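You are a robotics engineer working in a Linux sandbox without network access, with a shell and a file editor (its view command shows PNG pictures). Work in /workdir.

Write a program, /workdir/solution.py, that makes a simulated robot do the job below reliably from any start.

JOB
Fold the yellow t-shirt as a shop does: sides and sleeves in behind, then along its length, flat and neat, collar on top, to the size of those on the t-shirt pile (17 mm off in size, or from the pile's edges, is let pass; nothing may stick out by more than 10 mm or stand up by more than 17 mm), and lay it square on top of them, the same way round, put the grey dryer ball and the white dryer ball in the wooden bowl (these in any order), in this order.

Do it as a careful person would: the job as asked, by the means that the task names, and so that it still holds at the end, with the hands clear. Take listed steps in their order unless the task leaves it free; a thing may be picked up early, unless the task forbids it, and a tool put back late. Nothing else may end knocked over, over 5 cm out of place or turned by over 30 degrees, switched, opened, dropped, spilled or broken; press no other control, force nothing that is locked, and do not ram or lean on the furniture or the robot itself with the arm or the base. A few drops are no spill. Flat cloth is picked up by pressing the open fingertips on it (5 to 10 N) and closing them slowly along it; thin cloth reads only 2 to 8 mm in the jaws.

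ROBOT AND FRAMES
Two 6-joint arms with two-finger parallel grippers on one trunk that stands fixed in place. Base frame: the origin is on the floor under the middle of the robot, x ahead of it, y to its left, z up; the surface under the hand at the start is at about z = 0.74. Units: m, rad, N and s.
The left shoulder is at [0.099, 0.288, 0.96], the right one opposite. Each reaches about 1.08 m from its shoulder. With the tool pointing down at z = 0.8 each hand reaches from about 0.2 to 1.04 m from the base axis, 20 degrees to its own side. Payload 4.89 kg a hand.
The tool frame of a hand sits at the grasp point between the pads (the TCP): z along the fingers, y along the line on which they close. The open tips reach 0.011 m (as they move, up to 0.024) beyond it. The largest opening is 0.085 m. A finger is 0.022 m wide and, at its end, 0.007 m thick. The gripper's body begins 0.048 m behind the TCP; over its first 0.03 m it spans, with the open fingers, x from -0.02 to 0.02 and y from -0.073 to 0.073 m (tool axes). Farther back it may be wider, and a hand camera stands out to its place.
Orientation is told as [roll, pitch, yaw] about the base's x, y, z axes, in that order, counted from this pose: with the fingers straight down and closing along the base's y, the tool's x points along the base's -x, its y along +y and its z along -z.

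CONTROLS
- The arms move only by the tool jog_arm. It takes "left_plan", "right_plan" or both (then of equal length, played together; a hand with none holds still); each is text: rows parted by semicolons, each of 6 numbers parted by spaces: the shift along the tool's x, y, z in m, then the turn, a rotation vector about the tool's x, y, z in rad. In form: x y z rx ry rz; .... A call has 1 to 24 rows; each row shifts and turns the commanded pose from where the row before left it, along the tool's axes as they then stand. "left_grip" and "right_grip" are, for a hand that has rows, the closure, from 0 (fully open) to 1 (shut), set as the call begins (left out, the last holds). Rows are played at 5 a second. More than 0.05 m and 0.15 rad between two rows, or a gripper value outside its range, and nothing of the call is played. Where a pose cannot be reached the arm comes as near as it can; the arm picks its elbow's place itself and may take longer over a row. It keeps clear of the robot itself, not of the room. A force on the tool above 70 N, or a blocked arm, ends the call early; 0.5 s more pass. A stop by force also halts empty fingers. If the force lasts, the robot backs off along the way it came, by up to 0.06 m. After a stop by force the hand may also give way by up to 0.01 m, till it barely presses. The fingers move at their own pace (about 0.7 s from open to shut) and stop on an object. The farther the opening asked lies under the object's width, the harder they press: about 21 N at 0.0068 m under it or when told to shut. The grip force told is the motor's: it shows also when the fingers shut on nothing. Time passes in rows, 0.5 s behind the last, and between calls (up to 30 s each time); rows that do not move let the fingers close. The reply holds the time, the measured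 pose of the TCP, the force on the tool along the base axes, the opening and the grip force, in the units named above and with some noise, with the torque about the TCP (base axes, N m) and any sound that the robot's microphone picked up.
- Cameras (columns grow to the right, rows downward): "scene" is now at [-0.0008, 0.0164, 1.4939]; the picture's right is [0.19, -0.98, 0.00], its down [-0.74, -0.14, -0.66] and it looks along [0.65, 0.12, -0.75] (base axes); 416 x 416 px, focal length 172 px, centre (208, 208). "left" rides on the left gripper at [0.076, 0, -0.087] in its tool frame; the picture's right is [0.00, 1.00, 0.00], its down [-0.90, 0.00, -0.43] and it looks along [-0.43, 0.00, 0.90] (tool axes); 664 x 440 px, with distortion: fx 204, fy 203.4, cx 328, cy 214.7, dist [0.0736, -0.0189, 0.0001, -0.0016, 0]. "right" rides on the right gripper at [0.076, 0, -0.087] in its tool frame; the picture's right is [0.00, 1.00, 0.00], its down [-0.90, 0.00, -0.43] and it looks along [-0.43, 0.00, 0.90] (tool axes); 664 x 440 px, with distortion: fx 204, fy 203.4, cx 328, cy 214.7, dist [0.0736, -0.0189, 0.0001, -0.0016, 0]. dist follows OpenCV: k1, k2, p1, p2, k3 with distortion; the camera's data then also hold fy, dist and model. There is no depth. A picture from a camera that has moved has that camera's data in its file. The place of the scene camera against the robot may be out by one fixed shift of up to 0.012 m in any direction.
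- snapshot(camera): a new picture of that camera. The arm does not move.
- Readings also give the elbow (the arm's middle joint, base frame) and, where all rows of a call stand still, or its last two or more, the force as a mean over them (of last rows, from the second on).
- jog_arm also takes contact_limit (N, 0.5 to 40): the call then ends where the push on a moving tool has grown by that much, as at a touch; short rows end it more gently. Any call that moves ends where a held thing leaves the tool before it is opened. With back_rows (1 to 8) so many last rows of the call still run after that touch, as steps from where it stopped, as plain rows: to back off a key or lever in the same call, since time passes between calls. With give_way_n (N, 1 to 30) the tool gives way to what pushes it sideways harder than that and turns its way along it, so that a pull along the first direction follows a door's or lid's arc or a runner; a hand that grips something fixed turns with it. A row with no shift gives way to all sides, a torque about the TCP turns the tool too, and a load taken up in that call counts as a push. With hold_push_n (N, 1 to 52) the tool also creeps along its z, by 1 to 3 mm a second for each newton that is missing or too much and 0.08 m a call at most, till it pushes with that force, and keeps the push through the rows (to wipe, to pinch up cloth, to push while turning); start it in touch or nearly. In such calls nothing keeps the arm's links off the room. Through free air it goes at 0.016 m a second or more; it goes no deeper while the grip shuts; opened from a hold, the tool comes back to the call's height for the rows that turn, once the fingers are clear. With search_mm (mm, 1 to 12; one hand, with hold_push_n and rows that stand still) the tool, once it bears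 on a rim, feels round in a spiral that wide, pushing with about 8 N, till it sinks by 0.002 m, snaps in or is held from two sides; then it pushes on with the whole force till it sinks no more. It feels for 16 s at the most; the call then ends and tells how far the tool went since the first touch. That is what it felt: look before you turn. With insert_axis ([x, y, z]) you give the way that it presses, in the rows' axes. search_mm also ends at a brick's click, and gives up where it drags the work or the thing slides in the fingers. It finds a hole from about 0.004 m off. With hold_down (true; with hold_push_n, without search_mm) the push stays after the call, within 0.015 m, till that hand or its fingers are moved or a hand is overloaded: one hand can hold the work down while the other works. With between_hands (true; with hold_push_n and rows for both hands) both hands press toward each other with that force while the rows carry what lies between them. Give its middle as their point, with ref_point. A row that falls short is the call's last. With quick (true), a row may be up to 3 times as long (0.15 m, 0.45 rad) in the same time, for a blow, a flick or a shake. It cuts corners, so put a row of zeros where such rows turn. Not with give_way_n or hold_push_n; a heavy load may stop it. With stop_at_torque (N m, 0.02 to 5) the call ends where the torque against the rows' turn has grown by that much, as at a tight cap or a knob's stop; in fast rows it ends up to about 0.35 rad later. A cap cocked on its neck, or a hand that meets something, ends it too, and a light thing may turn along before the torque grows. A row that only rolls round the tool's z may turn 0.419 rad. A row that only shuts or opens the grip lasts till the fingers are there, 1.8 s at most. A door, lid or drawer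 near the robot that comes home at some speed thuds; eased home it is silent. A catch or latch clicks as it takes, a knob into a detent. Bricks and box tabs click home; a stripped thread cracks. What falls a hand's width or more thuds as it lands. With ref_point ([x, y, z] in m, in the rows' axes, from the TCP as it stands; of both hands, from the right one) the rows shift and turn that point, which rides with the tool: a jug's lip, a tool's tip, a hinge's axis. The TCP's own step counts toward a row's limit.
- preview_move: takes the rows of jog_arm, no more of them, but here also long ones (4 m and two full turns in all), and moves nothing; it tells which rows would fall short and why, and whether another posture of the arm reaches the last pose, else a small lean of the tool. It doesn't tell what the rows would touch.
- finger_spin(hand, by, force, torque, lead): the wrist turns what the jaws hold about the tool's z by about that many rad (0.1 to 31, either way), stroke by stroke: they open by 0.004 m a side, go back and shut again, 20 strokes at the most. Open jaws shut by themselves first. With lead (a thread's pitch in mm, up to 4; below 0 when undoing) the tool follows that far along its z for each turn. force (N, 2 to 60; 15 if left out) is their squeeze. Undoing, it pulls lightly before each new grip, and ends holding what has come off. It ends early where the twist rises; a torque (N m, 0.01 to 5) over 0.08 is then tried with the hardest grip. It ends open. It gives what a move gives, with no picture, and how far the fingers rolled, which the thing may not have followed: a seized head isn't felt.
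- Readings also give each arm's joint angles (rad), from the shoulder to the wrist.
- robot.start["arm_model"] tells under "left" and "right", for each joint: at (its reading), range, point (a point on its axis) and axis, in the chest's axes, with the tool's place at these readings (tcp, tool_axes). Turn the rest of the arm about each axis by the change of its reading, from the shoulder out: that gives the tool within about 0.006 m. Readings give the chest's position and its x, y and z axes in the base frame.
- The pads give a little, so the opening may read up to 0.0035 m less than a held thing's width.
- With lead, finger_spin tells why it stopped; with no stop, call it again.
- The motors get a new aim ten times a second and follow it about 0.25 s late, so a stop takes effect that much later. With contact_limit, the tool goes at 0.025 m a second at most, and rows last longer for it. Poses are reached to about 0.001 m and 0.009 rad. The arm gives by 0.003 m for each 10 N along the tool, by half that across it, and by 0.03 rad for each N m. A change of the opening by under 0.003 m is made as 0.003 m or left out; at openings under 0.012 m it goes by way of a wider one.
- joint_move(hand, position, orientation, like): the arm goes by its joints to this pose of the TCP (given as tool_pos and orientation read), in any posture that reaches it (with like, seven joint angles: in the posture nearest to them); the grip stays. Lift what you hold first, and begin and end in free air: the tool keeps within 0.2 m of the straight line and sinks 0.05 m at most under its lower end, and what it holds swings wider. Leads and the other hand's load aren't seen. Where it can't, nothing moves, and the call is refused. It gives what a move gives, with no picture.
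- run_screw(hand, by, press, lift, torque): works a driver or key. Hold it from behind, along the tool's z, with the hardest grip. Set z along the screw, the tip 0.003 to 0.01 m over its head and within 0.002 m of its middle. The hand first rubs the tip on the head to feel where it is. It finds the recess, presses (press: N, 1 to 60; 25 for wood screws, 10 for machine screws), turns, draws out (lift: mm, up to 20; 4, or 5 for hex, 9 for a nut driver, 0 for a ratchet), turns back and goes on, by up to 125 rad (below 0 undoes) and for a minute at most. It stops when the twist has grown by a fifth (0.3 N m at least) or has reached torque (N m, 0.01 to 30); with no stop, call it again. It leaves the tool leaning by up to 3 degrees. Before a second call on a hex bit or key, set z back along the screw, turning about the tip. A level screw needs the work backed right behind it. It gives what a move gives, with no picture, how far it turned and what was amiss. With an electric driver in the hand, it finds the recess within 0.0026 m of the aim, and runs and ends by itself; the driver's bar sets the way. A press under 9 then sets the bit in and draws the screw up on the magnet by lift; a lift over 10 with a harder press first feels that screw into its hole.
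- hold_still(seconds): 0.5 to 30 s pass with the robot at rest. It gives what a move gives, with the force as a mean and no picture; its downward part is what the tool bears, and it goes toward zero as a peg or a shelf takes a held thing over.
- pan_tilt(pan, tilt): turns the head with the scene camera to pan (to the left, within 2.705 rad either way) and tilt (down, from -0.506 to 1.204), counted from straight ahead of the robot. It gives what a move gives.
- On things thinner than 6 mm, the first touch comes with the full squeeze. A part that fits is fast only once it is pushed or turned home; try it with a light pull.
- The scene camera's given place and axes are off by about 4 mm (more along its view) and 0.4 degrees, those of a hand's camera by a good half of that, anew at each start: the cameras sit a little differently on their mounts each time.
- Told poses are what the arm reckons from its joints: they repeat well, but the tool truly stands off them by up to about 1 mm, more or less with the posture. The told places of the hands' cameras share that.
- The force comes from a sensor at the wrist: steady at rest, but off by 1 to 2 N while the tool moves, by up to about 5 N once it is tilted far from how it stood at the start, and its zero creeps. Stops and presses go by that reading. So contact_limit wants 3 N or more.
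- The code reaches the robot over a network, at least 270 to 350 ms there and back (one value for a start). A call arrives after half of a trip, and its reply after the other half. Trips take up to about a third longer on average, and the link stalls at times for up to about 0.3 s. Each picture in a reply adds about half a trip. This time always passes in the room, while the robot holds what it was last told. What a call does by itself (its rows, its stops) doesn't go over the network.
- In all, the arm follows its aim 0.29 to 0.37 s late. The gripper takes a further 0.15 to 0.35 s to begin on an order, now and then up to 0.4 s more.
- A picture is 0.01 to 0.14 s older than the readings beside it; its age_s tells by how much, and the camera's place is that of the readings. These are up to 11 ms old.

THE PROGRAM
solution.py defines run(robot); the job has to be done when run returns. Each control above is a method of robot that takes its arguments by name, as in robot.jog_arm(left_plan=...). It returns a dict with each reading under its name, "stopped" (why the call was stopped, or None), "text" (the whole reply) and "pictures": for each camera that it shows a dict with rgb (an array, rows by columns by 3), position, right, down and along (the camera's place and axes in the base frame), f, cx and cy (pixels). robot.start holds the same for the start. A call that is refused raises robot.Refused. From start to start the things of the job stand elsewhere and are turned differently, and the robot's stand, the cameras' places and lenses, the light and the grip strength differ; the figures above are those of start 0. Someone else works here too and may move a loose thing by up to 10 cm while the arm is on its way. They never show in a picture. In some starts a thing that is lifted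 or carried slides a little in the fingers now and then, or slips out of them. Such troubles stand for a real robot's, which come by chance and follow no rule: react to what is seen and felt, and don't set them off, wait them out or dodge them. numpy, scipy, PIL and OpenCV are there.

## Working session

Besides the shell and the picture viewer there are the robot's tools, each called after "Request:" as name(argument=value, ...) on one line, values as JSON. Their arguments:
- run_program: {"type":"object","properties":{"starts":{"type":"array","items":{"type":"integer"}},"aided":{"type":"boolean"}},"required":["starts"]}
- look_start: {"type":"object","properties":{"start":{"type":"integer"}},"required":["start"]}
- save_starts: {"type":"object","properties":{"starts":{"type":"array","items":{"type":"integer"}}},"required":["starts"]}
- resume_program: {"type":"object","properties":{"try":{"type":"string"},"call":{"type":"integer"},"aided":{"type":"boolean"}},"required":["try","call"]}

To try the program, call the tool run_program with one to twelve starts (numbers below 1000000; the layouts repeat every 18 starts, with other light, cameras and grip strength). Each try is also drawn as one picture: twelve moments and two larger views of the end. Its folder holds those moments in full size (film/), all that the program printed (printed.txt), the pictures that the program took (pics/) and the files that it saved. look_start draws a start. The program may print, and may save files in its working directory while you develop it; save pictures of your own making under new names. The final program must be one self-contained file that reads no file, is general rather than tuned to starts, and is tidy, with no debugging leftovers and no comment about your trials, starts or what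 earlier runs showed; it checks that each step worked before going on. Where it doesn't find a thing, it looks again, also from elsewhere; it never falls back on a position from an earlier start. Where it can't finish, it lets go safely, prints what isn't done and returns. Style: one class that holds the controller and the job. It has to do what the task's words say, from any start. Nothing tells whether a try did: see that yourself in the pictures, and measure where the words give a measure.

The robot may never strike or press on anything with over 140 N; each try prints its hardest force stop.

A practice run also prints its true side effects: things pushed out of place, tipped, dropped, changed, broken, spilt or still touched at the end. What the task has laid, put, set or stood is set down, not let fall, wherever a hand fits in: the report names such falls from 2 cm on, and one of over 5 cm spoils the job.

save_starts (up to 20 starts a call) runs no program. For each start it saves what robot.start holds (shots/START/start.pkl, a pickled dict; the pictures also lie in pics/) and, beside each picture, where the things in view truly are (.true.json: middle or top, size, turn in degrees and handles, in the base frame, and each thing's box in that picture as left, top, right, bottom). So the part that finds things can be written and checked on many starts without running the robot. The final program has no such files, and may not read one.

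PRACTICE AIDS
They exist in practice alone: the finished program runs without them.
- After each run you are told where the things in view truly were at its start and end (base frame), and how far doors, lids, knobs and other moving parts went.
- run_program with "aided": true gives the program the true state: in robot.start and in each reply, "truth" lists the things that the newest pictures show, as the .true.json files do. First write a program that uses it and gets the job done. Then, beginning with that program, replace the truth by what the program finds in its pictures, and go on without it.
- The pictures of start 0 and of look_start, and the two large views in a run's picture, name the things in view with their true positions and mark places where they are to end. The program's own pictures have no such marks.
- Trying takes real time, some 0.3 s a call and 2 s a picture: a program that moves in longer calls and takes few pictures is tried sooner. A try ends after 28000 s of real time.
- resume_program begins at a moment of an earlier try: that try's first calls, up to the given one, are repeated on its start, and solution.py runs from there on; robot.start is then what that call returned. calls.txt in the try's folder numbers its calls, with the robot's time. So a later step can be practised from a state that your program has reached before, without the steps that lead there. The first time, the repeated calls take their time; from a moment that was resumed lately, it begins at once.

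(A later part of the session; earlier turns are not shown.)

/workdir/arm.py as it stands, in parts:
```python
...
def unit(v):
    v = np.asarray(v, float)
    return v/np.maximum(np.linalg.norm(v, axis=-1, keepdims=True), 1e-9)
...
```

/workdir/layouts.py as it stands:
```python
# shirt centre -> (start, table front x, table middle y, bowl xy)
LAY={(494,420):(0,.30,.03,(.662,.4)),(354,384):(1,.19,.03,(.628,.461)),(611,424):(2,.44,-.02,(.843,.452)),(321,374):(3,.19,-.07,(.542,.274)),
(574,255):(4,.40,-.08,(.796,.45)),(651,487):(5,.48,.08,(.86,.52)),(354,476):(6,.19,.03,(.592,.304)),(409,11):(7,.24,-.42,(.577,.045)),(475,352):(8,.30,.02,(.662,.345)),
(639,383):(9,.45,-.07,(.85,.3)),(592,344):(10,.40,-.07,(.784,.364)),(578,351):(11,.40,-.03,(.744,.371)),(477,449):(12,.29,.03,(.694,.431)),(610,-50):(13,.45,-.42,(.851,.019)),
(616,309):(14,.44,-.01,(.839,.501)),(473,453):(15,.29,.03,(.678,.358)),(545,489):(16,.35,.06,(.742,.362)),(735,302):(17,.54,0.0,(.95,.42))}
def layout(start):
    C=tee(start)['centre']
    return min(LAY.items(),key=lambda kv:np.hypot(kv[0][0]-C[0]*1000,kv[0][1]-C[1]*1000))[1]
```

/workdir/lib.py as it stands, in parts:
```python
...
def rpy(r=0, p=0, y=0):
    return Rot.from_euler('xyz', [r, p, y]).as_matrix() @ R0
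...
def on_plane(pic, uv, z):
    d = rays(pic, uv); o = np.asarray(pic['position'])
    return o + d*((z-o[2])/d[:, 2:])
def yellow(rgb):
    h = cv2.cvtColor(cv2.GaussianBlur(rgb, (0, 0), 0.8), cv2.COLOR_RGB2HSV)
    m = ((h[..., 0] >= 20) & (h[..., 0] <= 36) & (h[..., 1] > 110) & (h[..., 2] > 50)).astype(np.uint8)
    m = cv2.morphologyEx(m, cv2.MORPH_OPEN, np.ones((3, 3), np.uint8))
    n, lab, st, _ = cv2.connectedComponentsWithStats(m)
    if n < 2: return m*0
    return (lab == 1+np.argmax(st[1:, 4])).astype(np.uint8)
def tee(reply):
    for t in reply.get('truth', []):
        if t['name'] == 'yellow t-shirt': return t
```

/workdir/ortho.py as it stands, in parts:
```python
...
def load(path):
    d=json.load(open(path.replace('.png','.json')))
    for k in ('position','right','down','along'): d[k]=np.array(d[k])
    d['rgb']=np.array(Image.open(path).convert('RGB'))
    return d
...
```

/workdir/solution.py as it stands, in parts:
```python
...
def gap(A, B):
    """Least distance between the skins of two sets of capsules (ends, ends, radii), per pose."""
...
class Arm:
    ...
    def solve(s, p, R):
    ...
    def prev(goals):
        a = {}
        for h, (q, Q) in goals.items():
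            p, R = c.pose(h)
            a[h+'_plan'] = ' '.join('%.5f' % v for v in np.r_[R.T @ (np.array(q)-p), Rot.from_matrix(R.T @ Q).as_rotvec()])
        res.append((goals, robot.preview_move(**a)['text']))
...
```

```bash
cd /workdir; cat runs/009*/log.txt; cat > chk.py <<'EOF'
import pickle,re,collections
from solution import *
st=pickle.load(open('shots/0/start.pkl','rb')); A={h:Arm(st,h) for h in ('left','right')}
print(vars(A['left']),vars(A['right']))
res=pickle.load(open('runs/009_start0/prev.pkl','rb'))
G=collections.defaultdict(list)
for i,(g,t) in enumerate(res):
    why='ok' if t.startswith('every') else re.findall(r'row 1: ([^;]*);',t)[0][:40]
    S=A['left'].solve(np.array([g['left'][0]],float),g['left'][1][None])
    o=g.get('fixed',g.get('right')); gg=9
    if o is not None: gg=gap(S['parts'],A['right'].solve(np.array([o[0]],float),o[1][None])['parts'])[0]
    G[(0 if i<150 else 1 if i<210 else 2 if i<290 else 3,why)].append([S[k][0] for k in ('reach','own','plate','span','roll')]+[gg,g['left'][0][0]])
np.set_printoptions(precision=3,suppress=True,linewidth=170)
for k,v in sorted(G.items()):
    v=np.array(v); print(k,len(v))
    if k[0]==0: o=np.minimum(v[:,1],v[:,2]); print(v[np.argsort(o)][:6] if k[1]=='ok' else v[np.argsort(-o)][:8])
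    if k[0]==1: print(np.sort(v[:,0])[[0,-1]],np.sort(v[:,4])[[0,-1]])
    if k[0]>=2: print(np.sort(v[:,5])[:12] if k[1]=='ok' else np.sort(v[:,5])[-12:])
EOF
python3 chk.py
```

```text
(['left hand out of reach, approached as far as the arm can: row 1 (row 1: joint 3 at its end (1 is at the shoulder); short by 0.031 m and 0.017 rad)', "left joints allow a turn about the tool's z of: [3.142, -2.793]"], [0.9196, 0.1005, 0.8503], 138.8)
(["left joints allow a turn about the tool's z of: [3.142, -2.793]"], [0.8796, 0.0999, 0.8504], 140.2)
(["left joints allow a turn about the tool's z of: [0.524, -5.411]"], [0.5996, 0.3008, 0.8993], 144.8) [-0.028, 0.278, 0.0, 1.913, 2.192, 1.569, -2.429] [0.002, 0.0, -2.402]
{'side': 1, 'base': array([0.0601, 0.42  , 0.96  ]), 'upper': np.float64(0.42495690712772255), 'fore': np.float64(0.39195741735291256), 'link': np.float64(0.09996158000000002), 'offset': np.float64(-0.13383270000000003), 'tool': np.float64(0.2419712799999998)} {'side': -1, 'base': array([ 0.0601, -0.42  ,  0.96  ]), 'upper': np.float64(0.425007680607357), 'fore': np.float64(0.39200622156029863), 'link': np.float64(0.10002771000000002), 'offset': np.float64(0.13418915999999997), 'tool': np.float64(0.24197506)}
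(0, 'ok') 116
[[ 0.591  0.048 -0.006  0.225  2.103  9.     0.192]
 [ 0.555  0.124  0.01   0.262 -1.1    9.     0.21 ]
 [ 0.547  0.13   0.021  0.27   2.646  9.     0.217]
 [ 0.295  0.272  0.029  0.522 -1.174  9.     0.227]
 [ 0.54   0.036  0.167  0.276  0.496  9.     0.193]
 [ 0.635  0.054  0.04   0.181 -2.346  9.     0.279]]
(0, "the arm can't take that pose from this p") 1
[[0.371 0.159 0.366 0.446 0.77  9.    0.154]]
(0, "the arm would meet the robot's body") 33
[[ 0.543  0.068  0.194  0.274 -1.321  9.     0.277]
 [ 0.563  0.044  0.169  0.254 -0.446  9.     0.207]
 [ 0.637  0.039  0.227  0.18   0.042  9.     0.35 ]
 [ 0.683  0.01   0.053  0.134 -2.333  9.     0.249]
 [ 0.684  0.009  0.092  0.133 -1.519  9.     0.292]
 [ 0.686  0.007  0.064  0.131 -1.379  9.     0.263]
 [ 0.689  0.005  0.002  0.128 -1.025  9.     0.199]
 [ 0.378  0.242  0.     0.439  2.142  9.     0.195]]
(1, 'joint 3 at its end (1 is at the shoulder') 30
[-0.267 -0.005] [-2.892  3.022]
(1, 'ok') 30
[0.001 0.252] [-2.455  1.965]
(2, 'joint 3 at its end (1 is at the shoulder') 2
[0.005 0.136]
(2, 'ok') 55
[-0.041 -0.013 -0.01  -0.006 -0.001 -0.001  0.003  0.006  0.008  0.009  0.013  0.016]
(2, 'the arm would meet the other arm') 23
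[-0.048 -0.046 -0.038 -0.037 -0.037 -0.033 -0.032 -0.032 -0.032 -0.023 -0.006  0.016]
(3, 'ok') 25
[-0.078 -0.039 -0.023 -0.017 -0.014 -0.008 -0.005 -0.004 -0.002 -0.001 -0.     0.   ]
(3, 'the arm would meet the other arm') 15
[-0.082 -0.077 -0.074 -0.057 -0.057 -0.048 -0.043 -0.037 -0.031 -0.023 -0.014  0.032]
```

```bash
cd /workdir; cat > body.py <<'EOF'
import os, re
Z = 0.74
def wrap(y, c=0.0): return (y-c+np.pi/2) % np.pi - np.pi/2 + c
def lean(R, d, a):
    d = unit(np.array([d[0], d[1], 0.0]))
    return Rot.from_rotvec(np.cross([0, 0, 1], d)*a).as_matrix() @ R
def at(p, h): return np.array([p[0], p[1], Z+0.024+h])
def perp(u): return np.array([-u[1], u[0]])
def ang(u): return np.arctan2(u[1], u[0])
def vec(a): return np.array([np.cos(a), np.sin(a)])
def yaw_of(R): return np.arctan2(-R[0, 1], R[1, 1])
HS = ('left', 'right')
class Quit(Exception): pass
class X:
    def __init__(s, robot):
        s.r = robot; s.last = robot.start; s.t0 = time.time(); s.out = open('log.txt', 'w')
        s.cmd = {h: s.meas(h) for h in HS}; s.arm = {h: Arm(robot.start, h) for h in HS}
    def meas(s, h): return np.array(s.last[h+'_tool_pos'], float), rpy(*s.last[h+'_orientation'])
    def P(s, *a): print(*a, file=s.out, flush=True)
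    def ok(s, poses):
        S = {h: s.arm[h].solve(np.array([p], float), R[None]) for h, (p, R) in poses.items()}
        good = all(v['reach'] > 0.012 and v['own'] > 0.025 and v['plate'] > 0.015 for v in S.values())
        return good and (len(S) < 2 or gap(S['left']['parts'], S['right']['parts'])[0] > 0.005)
    def log(s, tag):
        L = s.last
        s.P('%s [%.0f] t %s %s' % (tag, time.time()-s.t0, L['time_s'], (L['stopped'] or '')[:70]), *[f"| {L[h+'_tool_pos']} F{L[h+'_wrist_force']} w{L[h+'_grip_width']}" for h in HS], *[l[:150] for l in L['text'].split('\n') if 'short' in l])
    def move(s, legs, grips={}, tag='', **kw):
        hands = sorted({h for g, _ in legs for h in g})
        cur = {h: s.cmd[h] for h in hands}; rows = []; quick = False
        for g, step in legs:
            if step >= 1:
                rows += [dict(cur)]*int(step); continue
            seg = {}; n = 1
            for h in hands:
                p, R = cur[h]; q, Q = g.get(h, (None, None))
                q = p if q is None else np.array(q, float); Q = R if Q is None else Q
                rv = Rot.from_matrix(R.T @ Q).as_rotvec(); seg[h] = p, R, q, rv
                n = max(n, int(np.ceil(np.linalg.norm(q-p)/step)), int(np.ceil(np.linalg.norm(rv)/(0.4 if step > 0.08 else 0.25 if step > 0.05 else 0.14))))
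            quick |= step > 0.05
            for k in range(1, n+1):
                cur = {h: (p+(q-p)*k/n, R @ Rot.from_rotvec(rv*k/n).as_matrix()) for h, (p, R, q, rv) in seg.items()}
                rows.append(cur)
        for a in range(0, len(rows), 24):
            args = dict(kw)
            if quick: args['quick'] = True
            for h in hands:
                p, R = s.cmd[h]; txt = []
                for row in rows[a:a+24]:
                    q, Q = row[h]
                    txt.append(' '.join('%.5f' % v for v in np.r_[R.T @ (q-p), Rot.from_matrix(R.T @ Q).as_rotvec()])); p, R = q, Q
                args[h+'_plan'] = '; '.join(txt); s.cmd[h] = (p, R)
                if h in grips and a == 0: args[h+'_grip'] = grips[h]
            s.last = s.r.jog_arm(**args); s.log(tag)
            bad = s.last['stopped'] or 'short by' in s.last['text']
            for h in hands:
                m = s.meas(h)
                if bad: s.cmd[h] = m
                elif 'hold_push_n' in kw: s.cmd[h] = (np.r_[s.cmd[h][0][:2], m[0][2]-0.0003*s.last[h+'_wrist_force'][2]], s.cmd[h][1])
            if bad: return False
        return True
    def look(s, h):
        shot = s.r.snapshot(camera=h); pic = shot['pictures'][h]; m = yellow(pic['rgb']); s.T = tee(shot)
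        s.P('   ', h, s.T and (s.T['own_corners'], s.T['neck'], s.T['lies_open'], s.T['top_z']))
        cont = max(cv2.findContours(m, cv2.RETR_EXTERNAL, cv2.CHAIN_APPROX_NONE)[0], key=len)[:, 0]
        s.C = on_plane(pic, cont, Z+0.004)[:, :2]
        s.K = np.array(s.T['own_corners']+[s.T['neck']])[:, :2]
        return s.C
    def pinch(s, G, closure=0.53, thick=0.003, push=False, mids={}, out=0.0):
        O = {h: rpy(0, 0, wrap(ang(d)-np.pi/2, mids.get(h, 0))) for h, (g, d) in G.items()}
        if out: O = {h: lean(O[h], G[h][0]-G[HS[h == 'left']][0], out) for h in G}
        s.P('feasible', s.ok({h: (at(G[h][0], 0), O[h]) for h in G}))
        s.move([({h: (at(G[h][0], 0.06), O[h]) for h in G}, 0.1), ({h: (at(G[h][0], 0.015+thick), None) for h in G}, 0.045),
                ({h: (at(G[h][0], thick-(0.001 if push else 0.0055)), None) for h in G}, 0.012), ({}, 1)], {h: closure for h in G}, 'touch')
        still = [({h: (None, None) for h in G}, 3)]
        if push: s.move(still, {}, 'press', hold_push_n=7)
        s.move(still, {h: 1 for h in G}, 'shut', hold_push_n=7)
    def release(s, hands, d, c, h=0.5, closure=0.65):
        d = np.r_[unit(d[:2]), 0]
        k = 0.025 if s.ok({x: (s.cmd[x][0]+0.025*d+[0, 0, 0.035], s.cmd[x][1]) for x in hands}) else 0
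        s.move([({x: (None, None) for x in hands}, 3), ({x: (s.cmd[x][0]+k*d+[0, 0, 0.035], None) for x in hands}, 0.025),
                ({x: (s.cmd[x][0]+[0, 0, 0.12], None) for x in hands}, 0.049)], {x: closure for x in hands}, 'free')
        return s.view(c, h)
    def view(s, c, h):
        R = rpy(0, 0.15, 0); p = np.array([c[0]+0.02, c[1], Z+h])-R @ [0.076, 0, -0.087]
        s.move([({'left': ([min(max(c[0], 0.45), 0.65), max(c[1]+0.42, 0.3), Z+0.28], rpy()), 'right': (s.cmd['right'][0]+[0, -0.04, 0.12], None)}, 0.1), ({'right': (p, R)}, 0.1), ({}, 1)], {x: 0 for x in HS}, 'view')
        return s.look('right')
    def lay(s, E, d, L, drag=0.08, tilt=0.45, low=0.008):
        """E: where each hand ends; d: direction of the drag."""
        now = {h: s.cmd[h][0][:2] for h in HS}
        phi0, phi1 = ang(now['left']-now['right']), ang(E['left']-E['right']); turn = (phi1-phi0+np.pi) % (2*np.pi)-np.pi
        y0 = {h: yaw_of(s.cmd[h][1]) for h in HS}; y1 = {h: wrap(ang(d)-np.pi/2, y0[h]+turn) for h in HS}
        run_up = L+drag
        while not s.ok({h: (at(E[h]-d*run_up, L+0.02), rpy(0, 0, y1[h])) for h in HS}) and run_up > 0.2: run_up -= 0.02
        while not s.ok({h: (at(E[h], low), lean(rpy(0, 0, y1[h]), d, tilt)) for h in HS}) and tilt > -0.5: tilt -= 0.1
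        s.P('lay', E, 'run_up', run_up, 'tilt', tilt, y0, y1)
        m0, m1 = (now['left']+now['right'])/2, (E['left']+E['right'])/2-d*run_up
        D0, D1 = np.linalg.norm(now['left']-now['right']), np.linalg.norm(E['left']-E['right'])
        legs = [({h: (s.cmd[h][0]+[0, 0, 0.04], None) for h in HS}, 0.04), ({h: (s.cmd[h][0]+[0, 0, L*0.7], None) for h in HS}, 0.07)]
        for f in (0.5, 1):
            legs.append(({h: (at(m0+(m1-m0)*f+sg*vec(phi0+turn*f)*(D0+(D1-D0)*f)/2, L+0.02), rpy(0, 0, y0[h]+(y1[h]-y0[h])*f)) for h, sg in zip(HS, (1, -1))}, 0.06))
        if not s.move(legs+[({}, 2)], {}, 'hang'): raise Quit
        s.move([({h: (at(E[h]-d*0.06, 0.05), lean(rpy(0, 0, y1[h]), d, tilt)) for h in HS}, 0.045), ({h: (at(E[h], low), None) for h in HS}, 0.03)], {}, 'laid')
    def fold(s, G, F, d, top, tilt, low=0.008, pre=[]):
        R = {h: s.cmd[h][1] for h in G}
        while not s.ok({h: (at(F[h], low), lean(R[h], d, tilt)) for h in G}) and tilt > -0.5: tilt -= 0.1
        s.P('fold', G, F, tilt)
        legs = list(pre)
        for f in (0.2, 0.4, 0.6, 0.8, 1.0):
            legs.append(({h: (at(G[h]+(F[h]-G[h])*f, low*f + top*np.linalg.norm(F[h]-G[h])*np.sin(np.pi*f)), lean(R[h], d, tilt*f)) for h in G}, 0.04))
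        s.move(legs, {}, 'fold')
def run(robot):
    try: job(robot)
    except Quit: pass
def job(robot):
    c = X(robot); k = int(re.findall(r'\d+', os.getcwd())[-1]) // 18
    n, xf, yc, bowl = layout(robot.start); var = {12: 0, 16: 1, 1: 2}[n]
    pile, pyaw = {12: ([0.456, -0.371], 0), 16: ([0.516, -0.314], 0), 1: ([0.367, -0.388], 0.105)}[n]
    C = np.array(tee(robot.start)['centre'])
    c.move([({'left': ([C[0]+0.03, C[1], 1.0], rpy())}, 0.1), ({}, 1)])
    P = c.look('left'); mid = P.mean(0)
    tip = P[np.argmax(P @ [0.8, -0.6])]; u = unit(tip-mid)
    c.pinch({'left': (tip-0.02*u, perp(u))}, thick=0.005)
    x = max(xf+0.15, 0.38)
    c.move([({'left': (c.cmd['left'][0]+[0, 0, 0.42], None), 'right': ([x+0.05, yc-0.45, 1.05], rpy())}, 0.07), ({'left': ([x, yc-0.12, 1.2], rpy(0, 0, -0.8))}, 0.07), ({}, 1)], {}, 'hang')
    c.move([({'left': ([x, yc+0.35, 0.79], rpy()), 'right': ([x+0.02, yc-0.08, 1.0], rpy())}, 0.048)], {}, 'laid')
    P = c.look('right'); a = c.cmd['left'][0][:2]
    tip = P[np.argmax(np.linalg.norm(P-a, axis=1))]
    u = unit(tip-P[np.linalg.norm(P-tip, axis=1) < 0.04].mean(0)); g = tip-0.02*u
    c.pinch({'right': (g, perp(u))})
    D = np.linalg.norm(g-a)+0.01; x0 = max(xf+0.02, 0.28)
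    c.move([({'left': ([x0, yc+D/2, 1.1], rpy()), 'right': ([x0, yc-D/2, 1.1], None)}, 0.06)], {}, 'up')
    c.move([({'left': ([x0+0.34, yc+D/2, 0.775], rpy()), 'right': ([x0+0.34, yc-D/2, 0.775], None)}, 0.048)], {}, 'down')
    P = c.release(HS, np.array([1.0, 0]), [x0+0.18, yc], 0.45)
    def corner(w):
        e = P[np.argmin(np.linalg.norm(P-w, axis=1))]
        return e, unit(P[np.linalg.norm(P-e, axis=1) < 0.04].mean(0)-e)
    xh = max(xf+0.44, 0.72); ym = yc+0.03
    if k < 3:
        # hem corner and the sleeve of the same side
        A, ia = corner(c.K[1]); S, i_s = corner(c.K[2])
        gA, gS = A+0.02*ia, S+0.022*i_s; line = unit(gA-gS)
        c.pinch({'right': (gA, perp(ia)), 'left': (gS, perp(line))}, mids={'left': -1.0})
        D = np.linalg.norm(gA-gS)+(0.0, 0.01, 0.0)[k]; c.P('D', D)
        eA = np.array([xh-0.015, ym-0.125]); line = vec(0.30); d = -perp(line)
        c.lay({'right': eA, 'left': eA-line*D}, d, 0.44, drag=(0.06, 0.06, 0.0)[k], tilt=(0.45, 0.45, 0.0)[k])
        P = c.release(HS, d, [xh-0.21, ym])
    else:
        S3, i3 = corner(c.K[2]); S4, i4 = corner(c.K[3]); g3, g4 = S3+0.022*i3, S4+0.02*i4; line = unit(g4-g3)
        c.pinch({'left': (g4, perp(line)), 'right': (g3, perp(line))}, mids={'left': -1.0, 'right': 1.0})
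        D = np.linalg.norm(g3-g4)+0.015; c.P('D', D); d = np.array([1.0, 0]); e = np.array([x0+0.33, yc])
        c.lay({'left': e+[0, D/2], 'right': e-[0, D/2]}, d, 0.31)
        P = c.release(HS, d, [x0+0.2, yc])
        H = sorted(c.K[:2], key=lambda p: -p[1]); v = unit(H[0]-H[1]); u = perp(v); u *= np.sign(u @ (c.K[4]-H[0]))
        G = {'left': (H[0]+0.02*u-0.016*v, u), 'right': (H[1]+0.02*u+0.016*v, u)}
        if np.linalg.norm(H[0]-H[1]) < 0.2: return
        c.pinch(G, mids={'left': -1.57, 'right': 1.57})
        D = np.linalg.norm(G['left'][0]-G['right'][0]); c.P('D', D); e = np.array([xh-0.02, ym])
        c.lay({'left': e+[0, D/2], 'right': e-[0, D/2]}, d, 0.41)
        P = c.release(HS, d, [xh-0.21, ym])
    # sides
    H = sorted(c.K[:2], key=lambda p: -p[1]); N = c.K[4]; M = (H[0]+H[1])/2
    u = unit(M-N); v = perp(u); c.P('flat', np.linalg.norm(H[0]-H[1]), np.linalg.norm(M-N), np.linalg.norm(c.K[2]-c.K[3]))
    if np.linalg.norm(H[0]-H[1]) < 0.2: return
    for side in (1, -1):
        w = side*v; hem = max(c.K[:2], key=lambda p: p @ w); S = max(c.K[2:4], key=lambda p: p @ w)
        inset = (0.02, 0.012, 0.026)[var]
        gs = (S+0.003*u-(inset+0.006)*w) if k % 2 == 0 else (S+0.03*u-(inset+0.025)*w); gh = hem-0.018*u-inset*w
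        G = {'left': gh, 'right': gs} if side < 0 else {'left': gs, 'right': gh}
        if not c.ok({h: (at(G[h], 0), rpy()) for h in HS}): G = {'left': G['right'], 'right': G['left']}
        c.pinch({h: (G[h], w) for h in HS})
        F = {h: G[h]-w*(2*((G[h]-N) @ w-0.0945)-0.015) for h in HS}
        c.fold(G, F, -w, (0.35, 0.25)[k//2], (0.45, 0.45, 0.2, 0.45)[k]); P = c.release(HS, -w, (M+N)/2, 0.46)
    # length
    N = c.K[4]; q = np.c_[(P-N) @ u, (P-N) @ v]; top = q[:, 0].min(); G = {}
    for h, side in zip(HS, (1, -1)):
        edge = (q[(q[:, 0] > 0.0) & (q[:, 0] < 0.06), 1]*side).max()-0.018
        t0 = q[(np.abs(q[:, 1]*side-edge) < 0.008), 0].min()
        G[h] = N+u*(t0+0.018)+v*side*edge
    if np.linalg.norm(G['left']-G['right']) < 0.12: return
    c.pinch({h: (G[h], u) for h in HS}, thick=0.008, push=True, mids={'left': -1.57, 'right': 1.57}, out=0.2)
    F = {h: G[h]+u*(2*(top+0.229-(G[h]-N) @ u)-0.015) for h in HS}
    c.fold(G, F, u, (0.45, 0.35)[k % 2], 0.45, low=0.014); P = c.release(HS, u, N+u*0.31, 0.3)
    # to the pile
    q = np.c_[(P-N) @ u, (P-N) @ v]; near = q[:, 0].min(); b = q[q[:, 0] < near+0.04, 1]; vm = (b.min()+b.max())/2
    near = q[np.abs(q[:, 1]-vm) < 0.07, 0].min(); e = N+u*(near+0.02)+v*vm
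    pu = vec(pyaw); pv = perp(pu); pe = np.array(pile)-pu*(0.1145-0.02)
    if k == 1 and n != 1: offs = {'left': 0.07, 'right': -0.07}
    else: offs = {'left' if n == 1 else 'right': 0.0}
    if n == 1: c.move([({'right': ([0.45, -0.75, 1.05], rpy())}, 0.1)])
    c.pinch({h: (e+v*o, u) for h, o in offs.items()}, thick=0.012, push=True, mids={'left': -1.57, 'right': 1.57}, out=0.2*(len(offs) > 1))
    R1 = {h: Rot.from_rotvec([0, 0, pyaw-ang(u)]).as_matrix() @ c.cmd[h][1] for h in offs}
    c.move([({h: (at(e+v*o+u*0.05, 0.10), None) for h, o in offs.items()}, 0.04), ({h: (at(e+v*o+u*0.14, 0.28), None) for h, o in offs.items()}, 0.045),
            ({h: (at(pe+pv*o+pu*0.22, 0.28), R1[h]) for h, o in offs.items()}, 0.045), ({}, 2)], {}, 'carry')
    c.r.snapshot(camera='scene')
    tilt = 0.4
    while not c.ok({h: (at(pe+pv*o, 0.052), lean(R1[h], -pu, tilt)) for h, o in offs.items()}) and tilt > -0.5: tilt -= 0.1
    c.move([({h: (at(pe+pv*o+pu*0.17, 0.22), None) for h, o in offs.items()}, 0.03), ({h: (at(pe+pv*o+pu*0.04, 0.09), lean(R1[h], -pu, tilt)) for h, o in offs.items()}, 0.03), ({h: (at(pe+pv*o, 0.05), None) for h, o in offs.items()}, 0.02)], {}, 'piled')
    c.release(list(offs), -pu, [max(pile[0], 0.42), pile[1]], 0.33)
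EOF
cat lib.py arm.py layouts.py body.py > solution.py; python3 -c "import solution"
```

```text
(no output)
```

Request:
run_program(starts=[12,30,48,66,16,34,52,70,1,19,37,55], aided=true)

```text
start 12: the program ran to its end; ended at 45 s after 17 calls; force stops 0; side effects: sk tee is still touched; picture: runs/010_start12/film.png
truly, at the start (base frame, m): yellow t-shirt middle [0.477, 0.449, 0.766], its own corners (two of the hem, then the upper outer ends) [[0.496, 0.446, 0.741], [0.452, 0.497, 0.741], [0.424, 0.528, 0.745], [0.555, 0.389, 0.741]], the middle of its top edge [0.456, 0.562, 0.741], 24% lying open; grey dryer ball middle [0.694, -0.265, 0.765], turned -92.0 degrees; bowl top [0.694, 0.431, 0.746], turned -115.0 degrees; white dryer ball middle [0.758, -0.379, 0.765], turned -70.0 degrees; wooden bowl middle [0.694, 0.431, 0.763], turned -115.0 degrees; folded blue t-shirt middle [0.456, -0.371, 0.771], turned -90.0 degrees; folded green t-shirt middle [0.455, -0.38, 0.75], turned -93.0 degrees; laundry whitener box middle [0.94, 0.65, 0.825], turned -84.0 degrees
truly, at the end (base frame, m): yellow t-shirt middle [0.56, 0.048, 1.023], its own corners (two of the hem, then the upper outer ends) [[0.654, 0.009, 0.975], [0.626, 0.046, 1.207], [0.417, 0.024, 1.214], [0.554, 0.073, 0.756]], the middle of its top edge [0.407, 0.035, 0.961], 14% lying open; grey dryer ball middle [0.694, -0.265, 0.765], turned -92.0 degrees; bowl top [0.694, 0.431, 0.746], turned -115.0 degrees; white dryer ball middle [0.758, -0.379, 0.765], turned -70.0 degrees

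start 30: the program ran to its end; ended at 49 s after 17 calls; force stops 0; side effects: sk tee is still touched; picture: runs/010_start30/film.png
truly, at the start (base frame, m): yellow t-shirt middle [0.477, 0.449, 0.766], its own corners (two of the hem, then the upper outer ends) [[0.496, 0.446, 0.741], [0.452, 0.497, 0.741], [0.424, 0.528, 0.745], [0.555, 0.389, 0.741]], the middle of its top edge [0.456, 0.562, 0.741], 24% lying open; grey dryer ball middle [0.694, -0.265, 0.765], turned -92.0 degrees; bowl top [0.694, 0.431, 0.746], turned -115.0 degrees; white dryer ball middle [0.758, -0.379, 0.765], turned -70.0 degrees; wooden bowl middle [0.694, 0.431, 0.763], turned -115.0 degrees
truly, at the end (base frame, m): yellow t-shirt middle [0.508, 0.037, 1.029], its own corners (two of the hem, then the upper outer ends) [[0.671, 0.0, 0.969], [0.682, 0.02, 1.214], [0.336, 0.008, 1.199], [0.49, 0.064, 0.775]], the middle of its top edge [0.334, 0.023, 0.964], 16% lying open; grey dryer ball middle [0.694, -0.265, 0.765], turned -92.0 degrees; bowl top [0.694, 0.431, 0.746], turned -115.0 degrees; white dryer ball middle [0.758, -0.379, 0.765], turned -70.0 degrees

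start 48: the program ran to its end; ended at 50 s after 17 calls; force stops 0; side effects: sk tee is still touched; picture: runs/010_start48/film.png
truly, at the start (base frame, m): yellow t-shirt middle [0.477, 0.449, 0.766], its own corners (two of the hem, then the upper outer ends) [[0.496, 0.446, 0.741], [0.452, 0.497, 0.741], [0.424, 0.528, 0.745], [0.555, 0.389, 0.741]], the middle of its top edge [0.456, 0.562, 0.741], 24% lying open; grey dryer ball middle [0.694, -0.265, 0.765], turned -92.0 degrees; bowl top [0.694, 0.431, 0.746], turned -115.0 degrees; white dryer ball middle [0.758, -0.379, 0.765], turned -70.0 degrees; wooden bowl middle [0.694, 0.431, 0.763], turned -115.0 degrees; folded blue t-shirt middle [0.456, -0.371, 0.771], turned -90.0 degrees; folded green t-shirt middle [0.455, -0.38, 0.75], turned -93.0 degrees
truly, at the end (base frame, m): yellow t-shirt middle [0.493, 0.027, 1.015], its own corners (two of the hem, then the upper outer ends) [[0.725, 0.014, 0.919], [0.682, 0.043, 1.21], [0.349, 0.011, 1.198], [0.441, 0.031, 0.768]], the middle of its top edge [0.308, 0.019, 0.974], 13% lying open; grey dryer ball middle [0.694, -0.265, 0.765], turned -92.0 degrees; bowl top [0.694, 0.431, 0.746], turned -115.0 degrees; white dryer ball middle [0.758, -0.379, 0.765], turned -70.0 degrees

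start 66: the program ran to its end; ended at 163 s after 56 calls; force stops 0; side effects: none; picture: runs/010_start66/film.png
truly, at the start (base frame, m): yellow t-shirt middle [0.477, 0.449, 0.766], its own corners (two of the hem, then the upper outer ends) [[0.496, 0.446, 0.741], [0.452, 0.497, 0.741], [0.424, 0.528, 0.745], [0.555, 0.389, 0.741]], the middle of its top edge [0.456, 0.562, 0.741], 24% lying open; grey dryer ball middle [0.694, -0.265, 0.765], turned -92.0 degrees; bowl top [0.694, 0.431, 0.746], turned -115.0 degrees; white dryer ball middle [0.758, -0.379, 0.765], turned -70.0 degrees; wooden bowl middle [0.694, 0.431, 0.763], turned -115.0 degrees; folded blue t-shirt middle [0.456, -0.371, 0.771], turned -90.0 degrees; folded green t-shirt middle [0.455, -0.38, 0.75], turned -93.0 degrees
truly, at the end (base frame, m): yellow t-shirt middle [0.463, -0.362, 0.8], its own corners (two of the hem, then the upper outer ends) [[0.557, -0.353, 0.786], [0.514, -0.409, 0.783], [0.458, -0.341, 0.805], [0.514, -0.312, 0.782]], the middle of its top edge [0.554, -0.361, 0.834], 26% lying open; grey dryer ball middle [0.694, -0.265, 0.765], turned -92.0 degrees; bowl top [0.694, 0.431, 0.746], turned -115.0 degrees; white dryer ball middle [0.758, -0.379, 0.765], turned -70.0 degrees; folded blue t-shirt middle [0.456, -0.371, 0.771], turned -90.0 degrees; folded green t-shirt middle [0.455, -0.38, 0.75], turned -93.0 degrees; wooden bowl middle [0.694, 0.431, 0.763], turned -115.0 degrees

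start 16: the program ran to its end; ended at 49 s after 17 calls; force stops 0; side effects: sk tee is still touched; picture: runs/010_start16/film.png
truly, at the start (base frame, m): yellow t-shirt middle [0.545, 0.489, 0.766], its own corners (two of the hem, then the upper outer ends) [[0.563, 0.482, 0.741], [0.529, 0.54, 0.741], [0.508, 0.576, 0.745], [0.611, 0.415, 0.741]], the middle of its top edge [0.546, 0.604, 0.741], 24% lying open; grey dryer ball middle [0.84, -0.097, 0.765], turned -98.0 degrees; bowl top [0.742, 0.362, 0.746], turned -67.0 degrees; white dryer ball middle [0.728, -0.309, 0.765], turned -83.0 degrees; folded blue t-shirt middle [0.516, -0.314, 0.771], turned -90.0 degrees; folded green t-shirt middle [0.515, -0.324, 0.75], turned -93.0 degrees; wooden bowl middle [0.742, 0.362, 0.763], turned -67.0 degrees
truly, at the end (base frame, m): yellow t-shirt middle [0.554, 0.009, 1.012], its own corners (two of the hem, then the upper outer ends) [[0.759, -0.085, 0.945], [0.734, -0.019, 1.185], [0.387, 0.015, 1.209], [0.519, 0.038, 0.764]], the middle of its top edge [0.38, 0.013, 0.962], 14% lying open; grey dryer ball middle [0.84, -0.097, 0.765], turned -98.0 degrees; bowl top [0.745, 0.364, 0.746], turned -65.0 degrees; white dryer ball middle [0.728, -0.309, 0.765], turned -83.0 degrees

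start 34: the program ran to its end; ended at 49 s after 17 calls; force stops 0; side effects: sk tee is still touched; picture: runs/010_start34/film.png
truly, at the start (base frame, m): yellow t-shirt middle [0.545, 0.489, 0.766], its own corners (two of the hem, then the upper outer ends) [[0.563, 0.482, 0.741], [0.529, 0.54, 0.741], [0.508, 0.576, 0.745], [0.611, 0.415, 0.741]], the middle of its top edge [0.546, 0.604, 0.741], 24% lying open; grey dryer ball middle [0.84, -0.097, 0.765], turned -98.0 degrees; bowl top [0.742, 0.362, 0.746], turned -67.0 degrees; white dryer ball middle [0.728, -0.309, 0.765], turned -83.0 degrees; wooden bowl middle [0.742, 0.362, 0.763], turned -67.0 degrees; folded blue t-shirt middle [0.516, -0.314, 0.771], turned -90.0 degrees; folded green t-shirt middle [0.515, -0.324, 0.75], turned -93.0 degrees
truly, at the end (base frame, m): yellow t-shirt middle [0.574, 0.002, 1.019], its own corners (two of the hem, then the upper outer ends) [[0.803, -0.065, 0.948], [0.713, -0.025, 1.2], [0.403, 0.008, 1.203], [0.538, 0.009, 0.762]], the middle of its top edge [0.402, -0.013, 0.968], 15% lying open; grey dryer ball middle [0.84, -0.097, 0.765], turned -98.0 degrees; bowl top [0.744, 0.364, 0.746], turned -65.0 degrees; white dryer ball middle [0.728, -0.309, 0.765], turned -83.0 degrees

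start 52: the program ran to its end; ended at 45 s after 17 calls; force stops 0; side effects: sk tee is still touched; picture: runs/010_start52/film.png
truly, at the start (base frame, m): yellow t-shirt middle [0.545, 0.489, 0.766], its own corners (two of the hem, then the upper outer ends) [[0.563, 0.482, 0.741], [0.529, 0.54, 0.741], [0.508, 0.576, 0.745], [0.611, 0.415, 0.741]], the middle of its top edge [0.546, 0.604, 0.741], 24% lying open; grey dryer ball middle [0.84, -0.097, 0.765], turned -98.0 degrees; bowl top [0.742, 0.362, 0.746], turned -67.0 degrees; white dryer ball middle [0.728, -0.309, 0.765], turned -83.0 degrees; folded blue t-shirt middle [0.516, -0.314, 0.771], turned -90.0 degrees; wooden bowl middle [0.742, 0.362, 0.763], turned -67.0 degrees; folded green t-shirt middle [0.515, -0.324, 0.75], turned -93.0 degrees
truly, at the end (base frame, m): yellow t-shirt middle [0.564, -0.002, 1.015], its own corners (two of the hem, then the upper outer ends) [[0.757, -0.055, 0.928], [0.746, -0.041, 1.173], [0.399, 0.008, 1.199], [0.527, 0.008, 0.755]], the middle of its top edge [0.384, 0.01, 0.969], 12% lying open; grey dryer ball middle [0.84, -0.097, 0.765], turned -98.0 degrees; bowl top [0.746, 0.369, 0.746], turned -65.0 degrees; white dryer ball middle [0.728, -0.309, 0.765], turned -83.0 degrees

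start 70: the program ran to its end; ended at 156 s after 56 calls; force stops 0; side effects: none; picture: runs/010_start70/film.png
truly, at the start (base frame, m): yellow t-shirt middle [0.545, 0.489, 0.766], its own corners (two of the hem, then the upper outer ends) [[0.563, 0.482, 0.741], [0.529, 0.54, 0.741], [0.508, 0.576, 0.745], [0.611, 0.415, 0.741]], the middle of its top edge [0.546, 0.604, 0.741], 24% lying open; grey dryer ball middle [0.84, -0.097, 0.765], turned -98.0 degrees; bowl top [0.742, 0.362, 0.746], turned -67.0 degrees; white dryer ball middle [0.728, -0.309, 0.765], turned -83.0 degrees; wooden bowl middle [0.742, 0.362, 0.763], turned -67.0 degrees; folded blue t-shirt middle [0.516, -0.314, 0.771], turned -90.0 degrees; folded green t-shirt middle [0.515, -0.324, 0.75], turned -93.0 degrees
truly, at the end (base frame, m): yellow t-shirt middle [0.539, -0.317, 0.8], its own corners (two of the hem, then the upper outer ends) [[0.611, -0.288, 0.79], [0.615, -0.333, 0.788], [0.634, -0.377, 0.756], [0.582, -0.218, 0.785]], the middle of its top edge [0.606, -0.325, 0.85], 26% lying open; grey dryer ball middle [0.84, -0.097, 0.765], turned -98.0 degrees; bowl top [0.742, 0.363, 0.746], turned -67.0 degrees; white dryer ball middle [0.728, -0.309, 0.765], turned -83.0 degrees; folded blue t-shirt middle [0.516, -0.314, 0.771], turned -90.0 degrees; folded green t-shirt middle [0.515, -0.324, 0.75], turned -93.0 degrees; wooden bowl middle [0.742, 0.363, 0.763], turned -67.0 degrees

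start 1: the program ran to its end; ended at 50 s after 17 calls; force stops 0; side effects: sk tee is still touched; picture: runs/010_start1/film.png
truly, at the start (base frame, m): yellow t-shirt middle [0.354, 0.384, 0.766], its own corners (two of the hem, then the upper outer ends) [[0.369, 0.373, 0.741], [0.354, 0.438, 0.741], [0.345, 0.479, 0.745], [0.394, 0.294, 0.741]], the middle of its top edge [0.389, 0.494, 0.741], 23% lying open; grey dryer ball middle [0.479, -0.232, 0.765], turned -78.0 degrees; bowl top [0.628, 0.461, 0.746], turned -64.0 degrees; white dryer ball middle [0.608, -0.27, 0.765], turned -88.0 degrees; wooden bowl middle [0.628, 0.461, 0.763], turned -64.0 degrees
truly, at the end (base frame, m): yellow t-shirt middle [0.499, 0.043, 1.015], its own corners (two of the hem, then the upper outer ends) [[0.734, 0.012, 0.943], [0.635, 0.051, 1.216], [0.336, 0.009, 1.196], [0.463, 0.077, 0.757]], the middle of its top edge [0.32, 0.025, 0.963], 14% lying open; grey dryer ball middle [0.479, -0.232, 0.765], turned -78.0 degrees; bowl top [0.628, 0.461, 0.746], turned -64.0 degrees; white dryer ball middle [0.608, -0.27, 0.765], turned -88.0 degrees

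start 19: the program ran to its end; ended at 44 s after 17 calls; force stops 0; side effects: sk tee is still touched; picture: runs/010_start19/film.png
truly, at the start (base frame, m): yellow t-shirt middle [0.354, 0.384, 0.766], its own corners (two of the hem, then the upper outer ends) [[0.369, 0.373, 0.741], [0.354, 0.438, 0.741], [0.345, 0.479, 0.745], [0.394, 0.294, 0.741]], the middle of its top edge [0.389, 0.494, 0.741], 23% lying open; grey dryer ball middle [0.479, -0.232, 0.765], turned -78.0 degrees; bowl top [0.628, 0.461, 0.746], turned -64.0 degrees; white dryer ball middle [0.608, -0.27, 0.765], turned -88.0 degrees; wooden bowl middle [0.628, 0.461, 0.763], turned -64.0 degrees; laundry whitener box middle [0.84, 0.65, 0.825], turned -84.0 degrees
truly, at the end (base frame, m): yellow t-shirt middle [0.487, 0.047, 1.024], its own corners (two of the hem, then the upper outer ends) [[0.731, 0.05, 0.967], [0.666, 0.063, 1.208], [0.322, 0.007, 1.208], [0.463, 0.077, 0.762]], the middle of its top edge [0.307, 0.026, 0.96], 15% lying open; grey dryer ball middle [0.479, -0.232, 0.765], turned -78.0 degrees; bowl top [0.628, 0.461, 0.746], turned -64.0 degrees; white dryer ball middle [0.608, -0.27, 0.765], turned -88.0 degrees

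start 37: the program ran to its end; ended at 48 s after 17 calls; force stops 0; side effects: sk tee is still touched; picture: runs/010_start37/film.png
truly, at the start (base frame, m): yellow t-shirt middle [0.354, 0.384, 0.766], its own corners (two of the hem, then the upper outer ends) [[0.369, 0.373, 0.741], [0.354, 0.438, 0.741], [0.345, 0.479, 0.745], [0.394, 0.294, 0.741]], the middle of its top edge [0.389, 0.494, 0.741], 23% lying open; grey dryer ball middle [0.479, -0.232, 0.765], turned -78.0 degrees; bowl top [0.628, 0.461, 0.746], turned -64.0 degrees; white dryer ball middle [0.608, -0.27, 0.765], turned -88.0 degrees; wooden bowl middle [0.628, 0.461, 0.763], turned -64.0 degrees
truly, at the end (base frame, m): yellow t-shirt middle [0.488, 0.042, 1.019], its own corners (two of the hem, then the upper outer ends) [[0.696, 0.1, 0.948], [0.66, 0.063, 1.208], [0.321, 0.017, 1.214], [0.467, 0.06, 0.76]], the middle of its top edge [0.312, 0.03, 0.963], 15% lying open; grey dryer ball middle [0.479, -0.232, 0.765], turned -78.0 degrees; bowl top [0.628, 0.461, 0.746], turned -64.0 degrees; white dryer ball middle [0.608, -0.27, 0.765], turned -88.0 degrees

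start 55: the program ran to its end; ended at 159 s after 57 calls; force stops 0; side effects: none; picture: runs/010_start55/film.png
truly, at the start (base frame, m): yellow t-shirt middle [0.354, 0.384, 0.766], its own corners (two of the hem, then the upper outer ends) [[0.369, 0.373, 0.741], [0.354, 0.438, 0.741], [0.345, 0.479, 0.745], [0.394, 0.294, 0.741]], the middle of its top edge [0.389, 0.494, 0.741], 23% lying open; grey dryer ball middle [0.479, -0.232, 0.765], turned -78.0 degrees; bowl top [0.628, 0.461, 0.746], turned -64.0 degrees; white dryer ball middle [0.608, -0.27, 0.765], turned -88.0 degrees; wooden bowl middle [0.628, 0.461, 0.763], turned -64.0 degrees; laundry whitener box middle [0.84, 0.65, 0.825], turned -84.0 degrees
truly, at the end (base frame, m): yellow t-shirt middle [0.439, -0.369, 0.798], its own corners (two of the hem, then the upper outer ends) [[0.516, -0.29, 0.749], [0.522, -0.348, 0.742], [0.473, -0.34, 0.744], [0.417, -0.297, 0.783]], the middle of its top edge [0.512, -0.367, 0.778], 21% lying open; grey dryer ball middle [0.479, -0.232, 0.765], turned -78.0 degrees; bowl top [0.628, 0.461, 0.746], turned -64.0 degrees; white dryer ball middle [0.608, -0.27, 0.765], turned -88.0 degrees; folded blue t-shirt middle [0.367, -0.388, 0.771], turned -84.0 degrees; folded green t-shirt middle [0.369, -0.393, 0.75], turned -86.0 degrees; wooden bowl middle [0.628, 0.461, 0.763], turned -64.0 degrees; dryer sheets box middle [0.83, -0.55, 0.79], turned -98.0 degrees
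```

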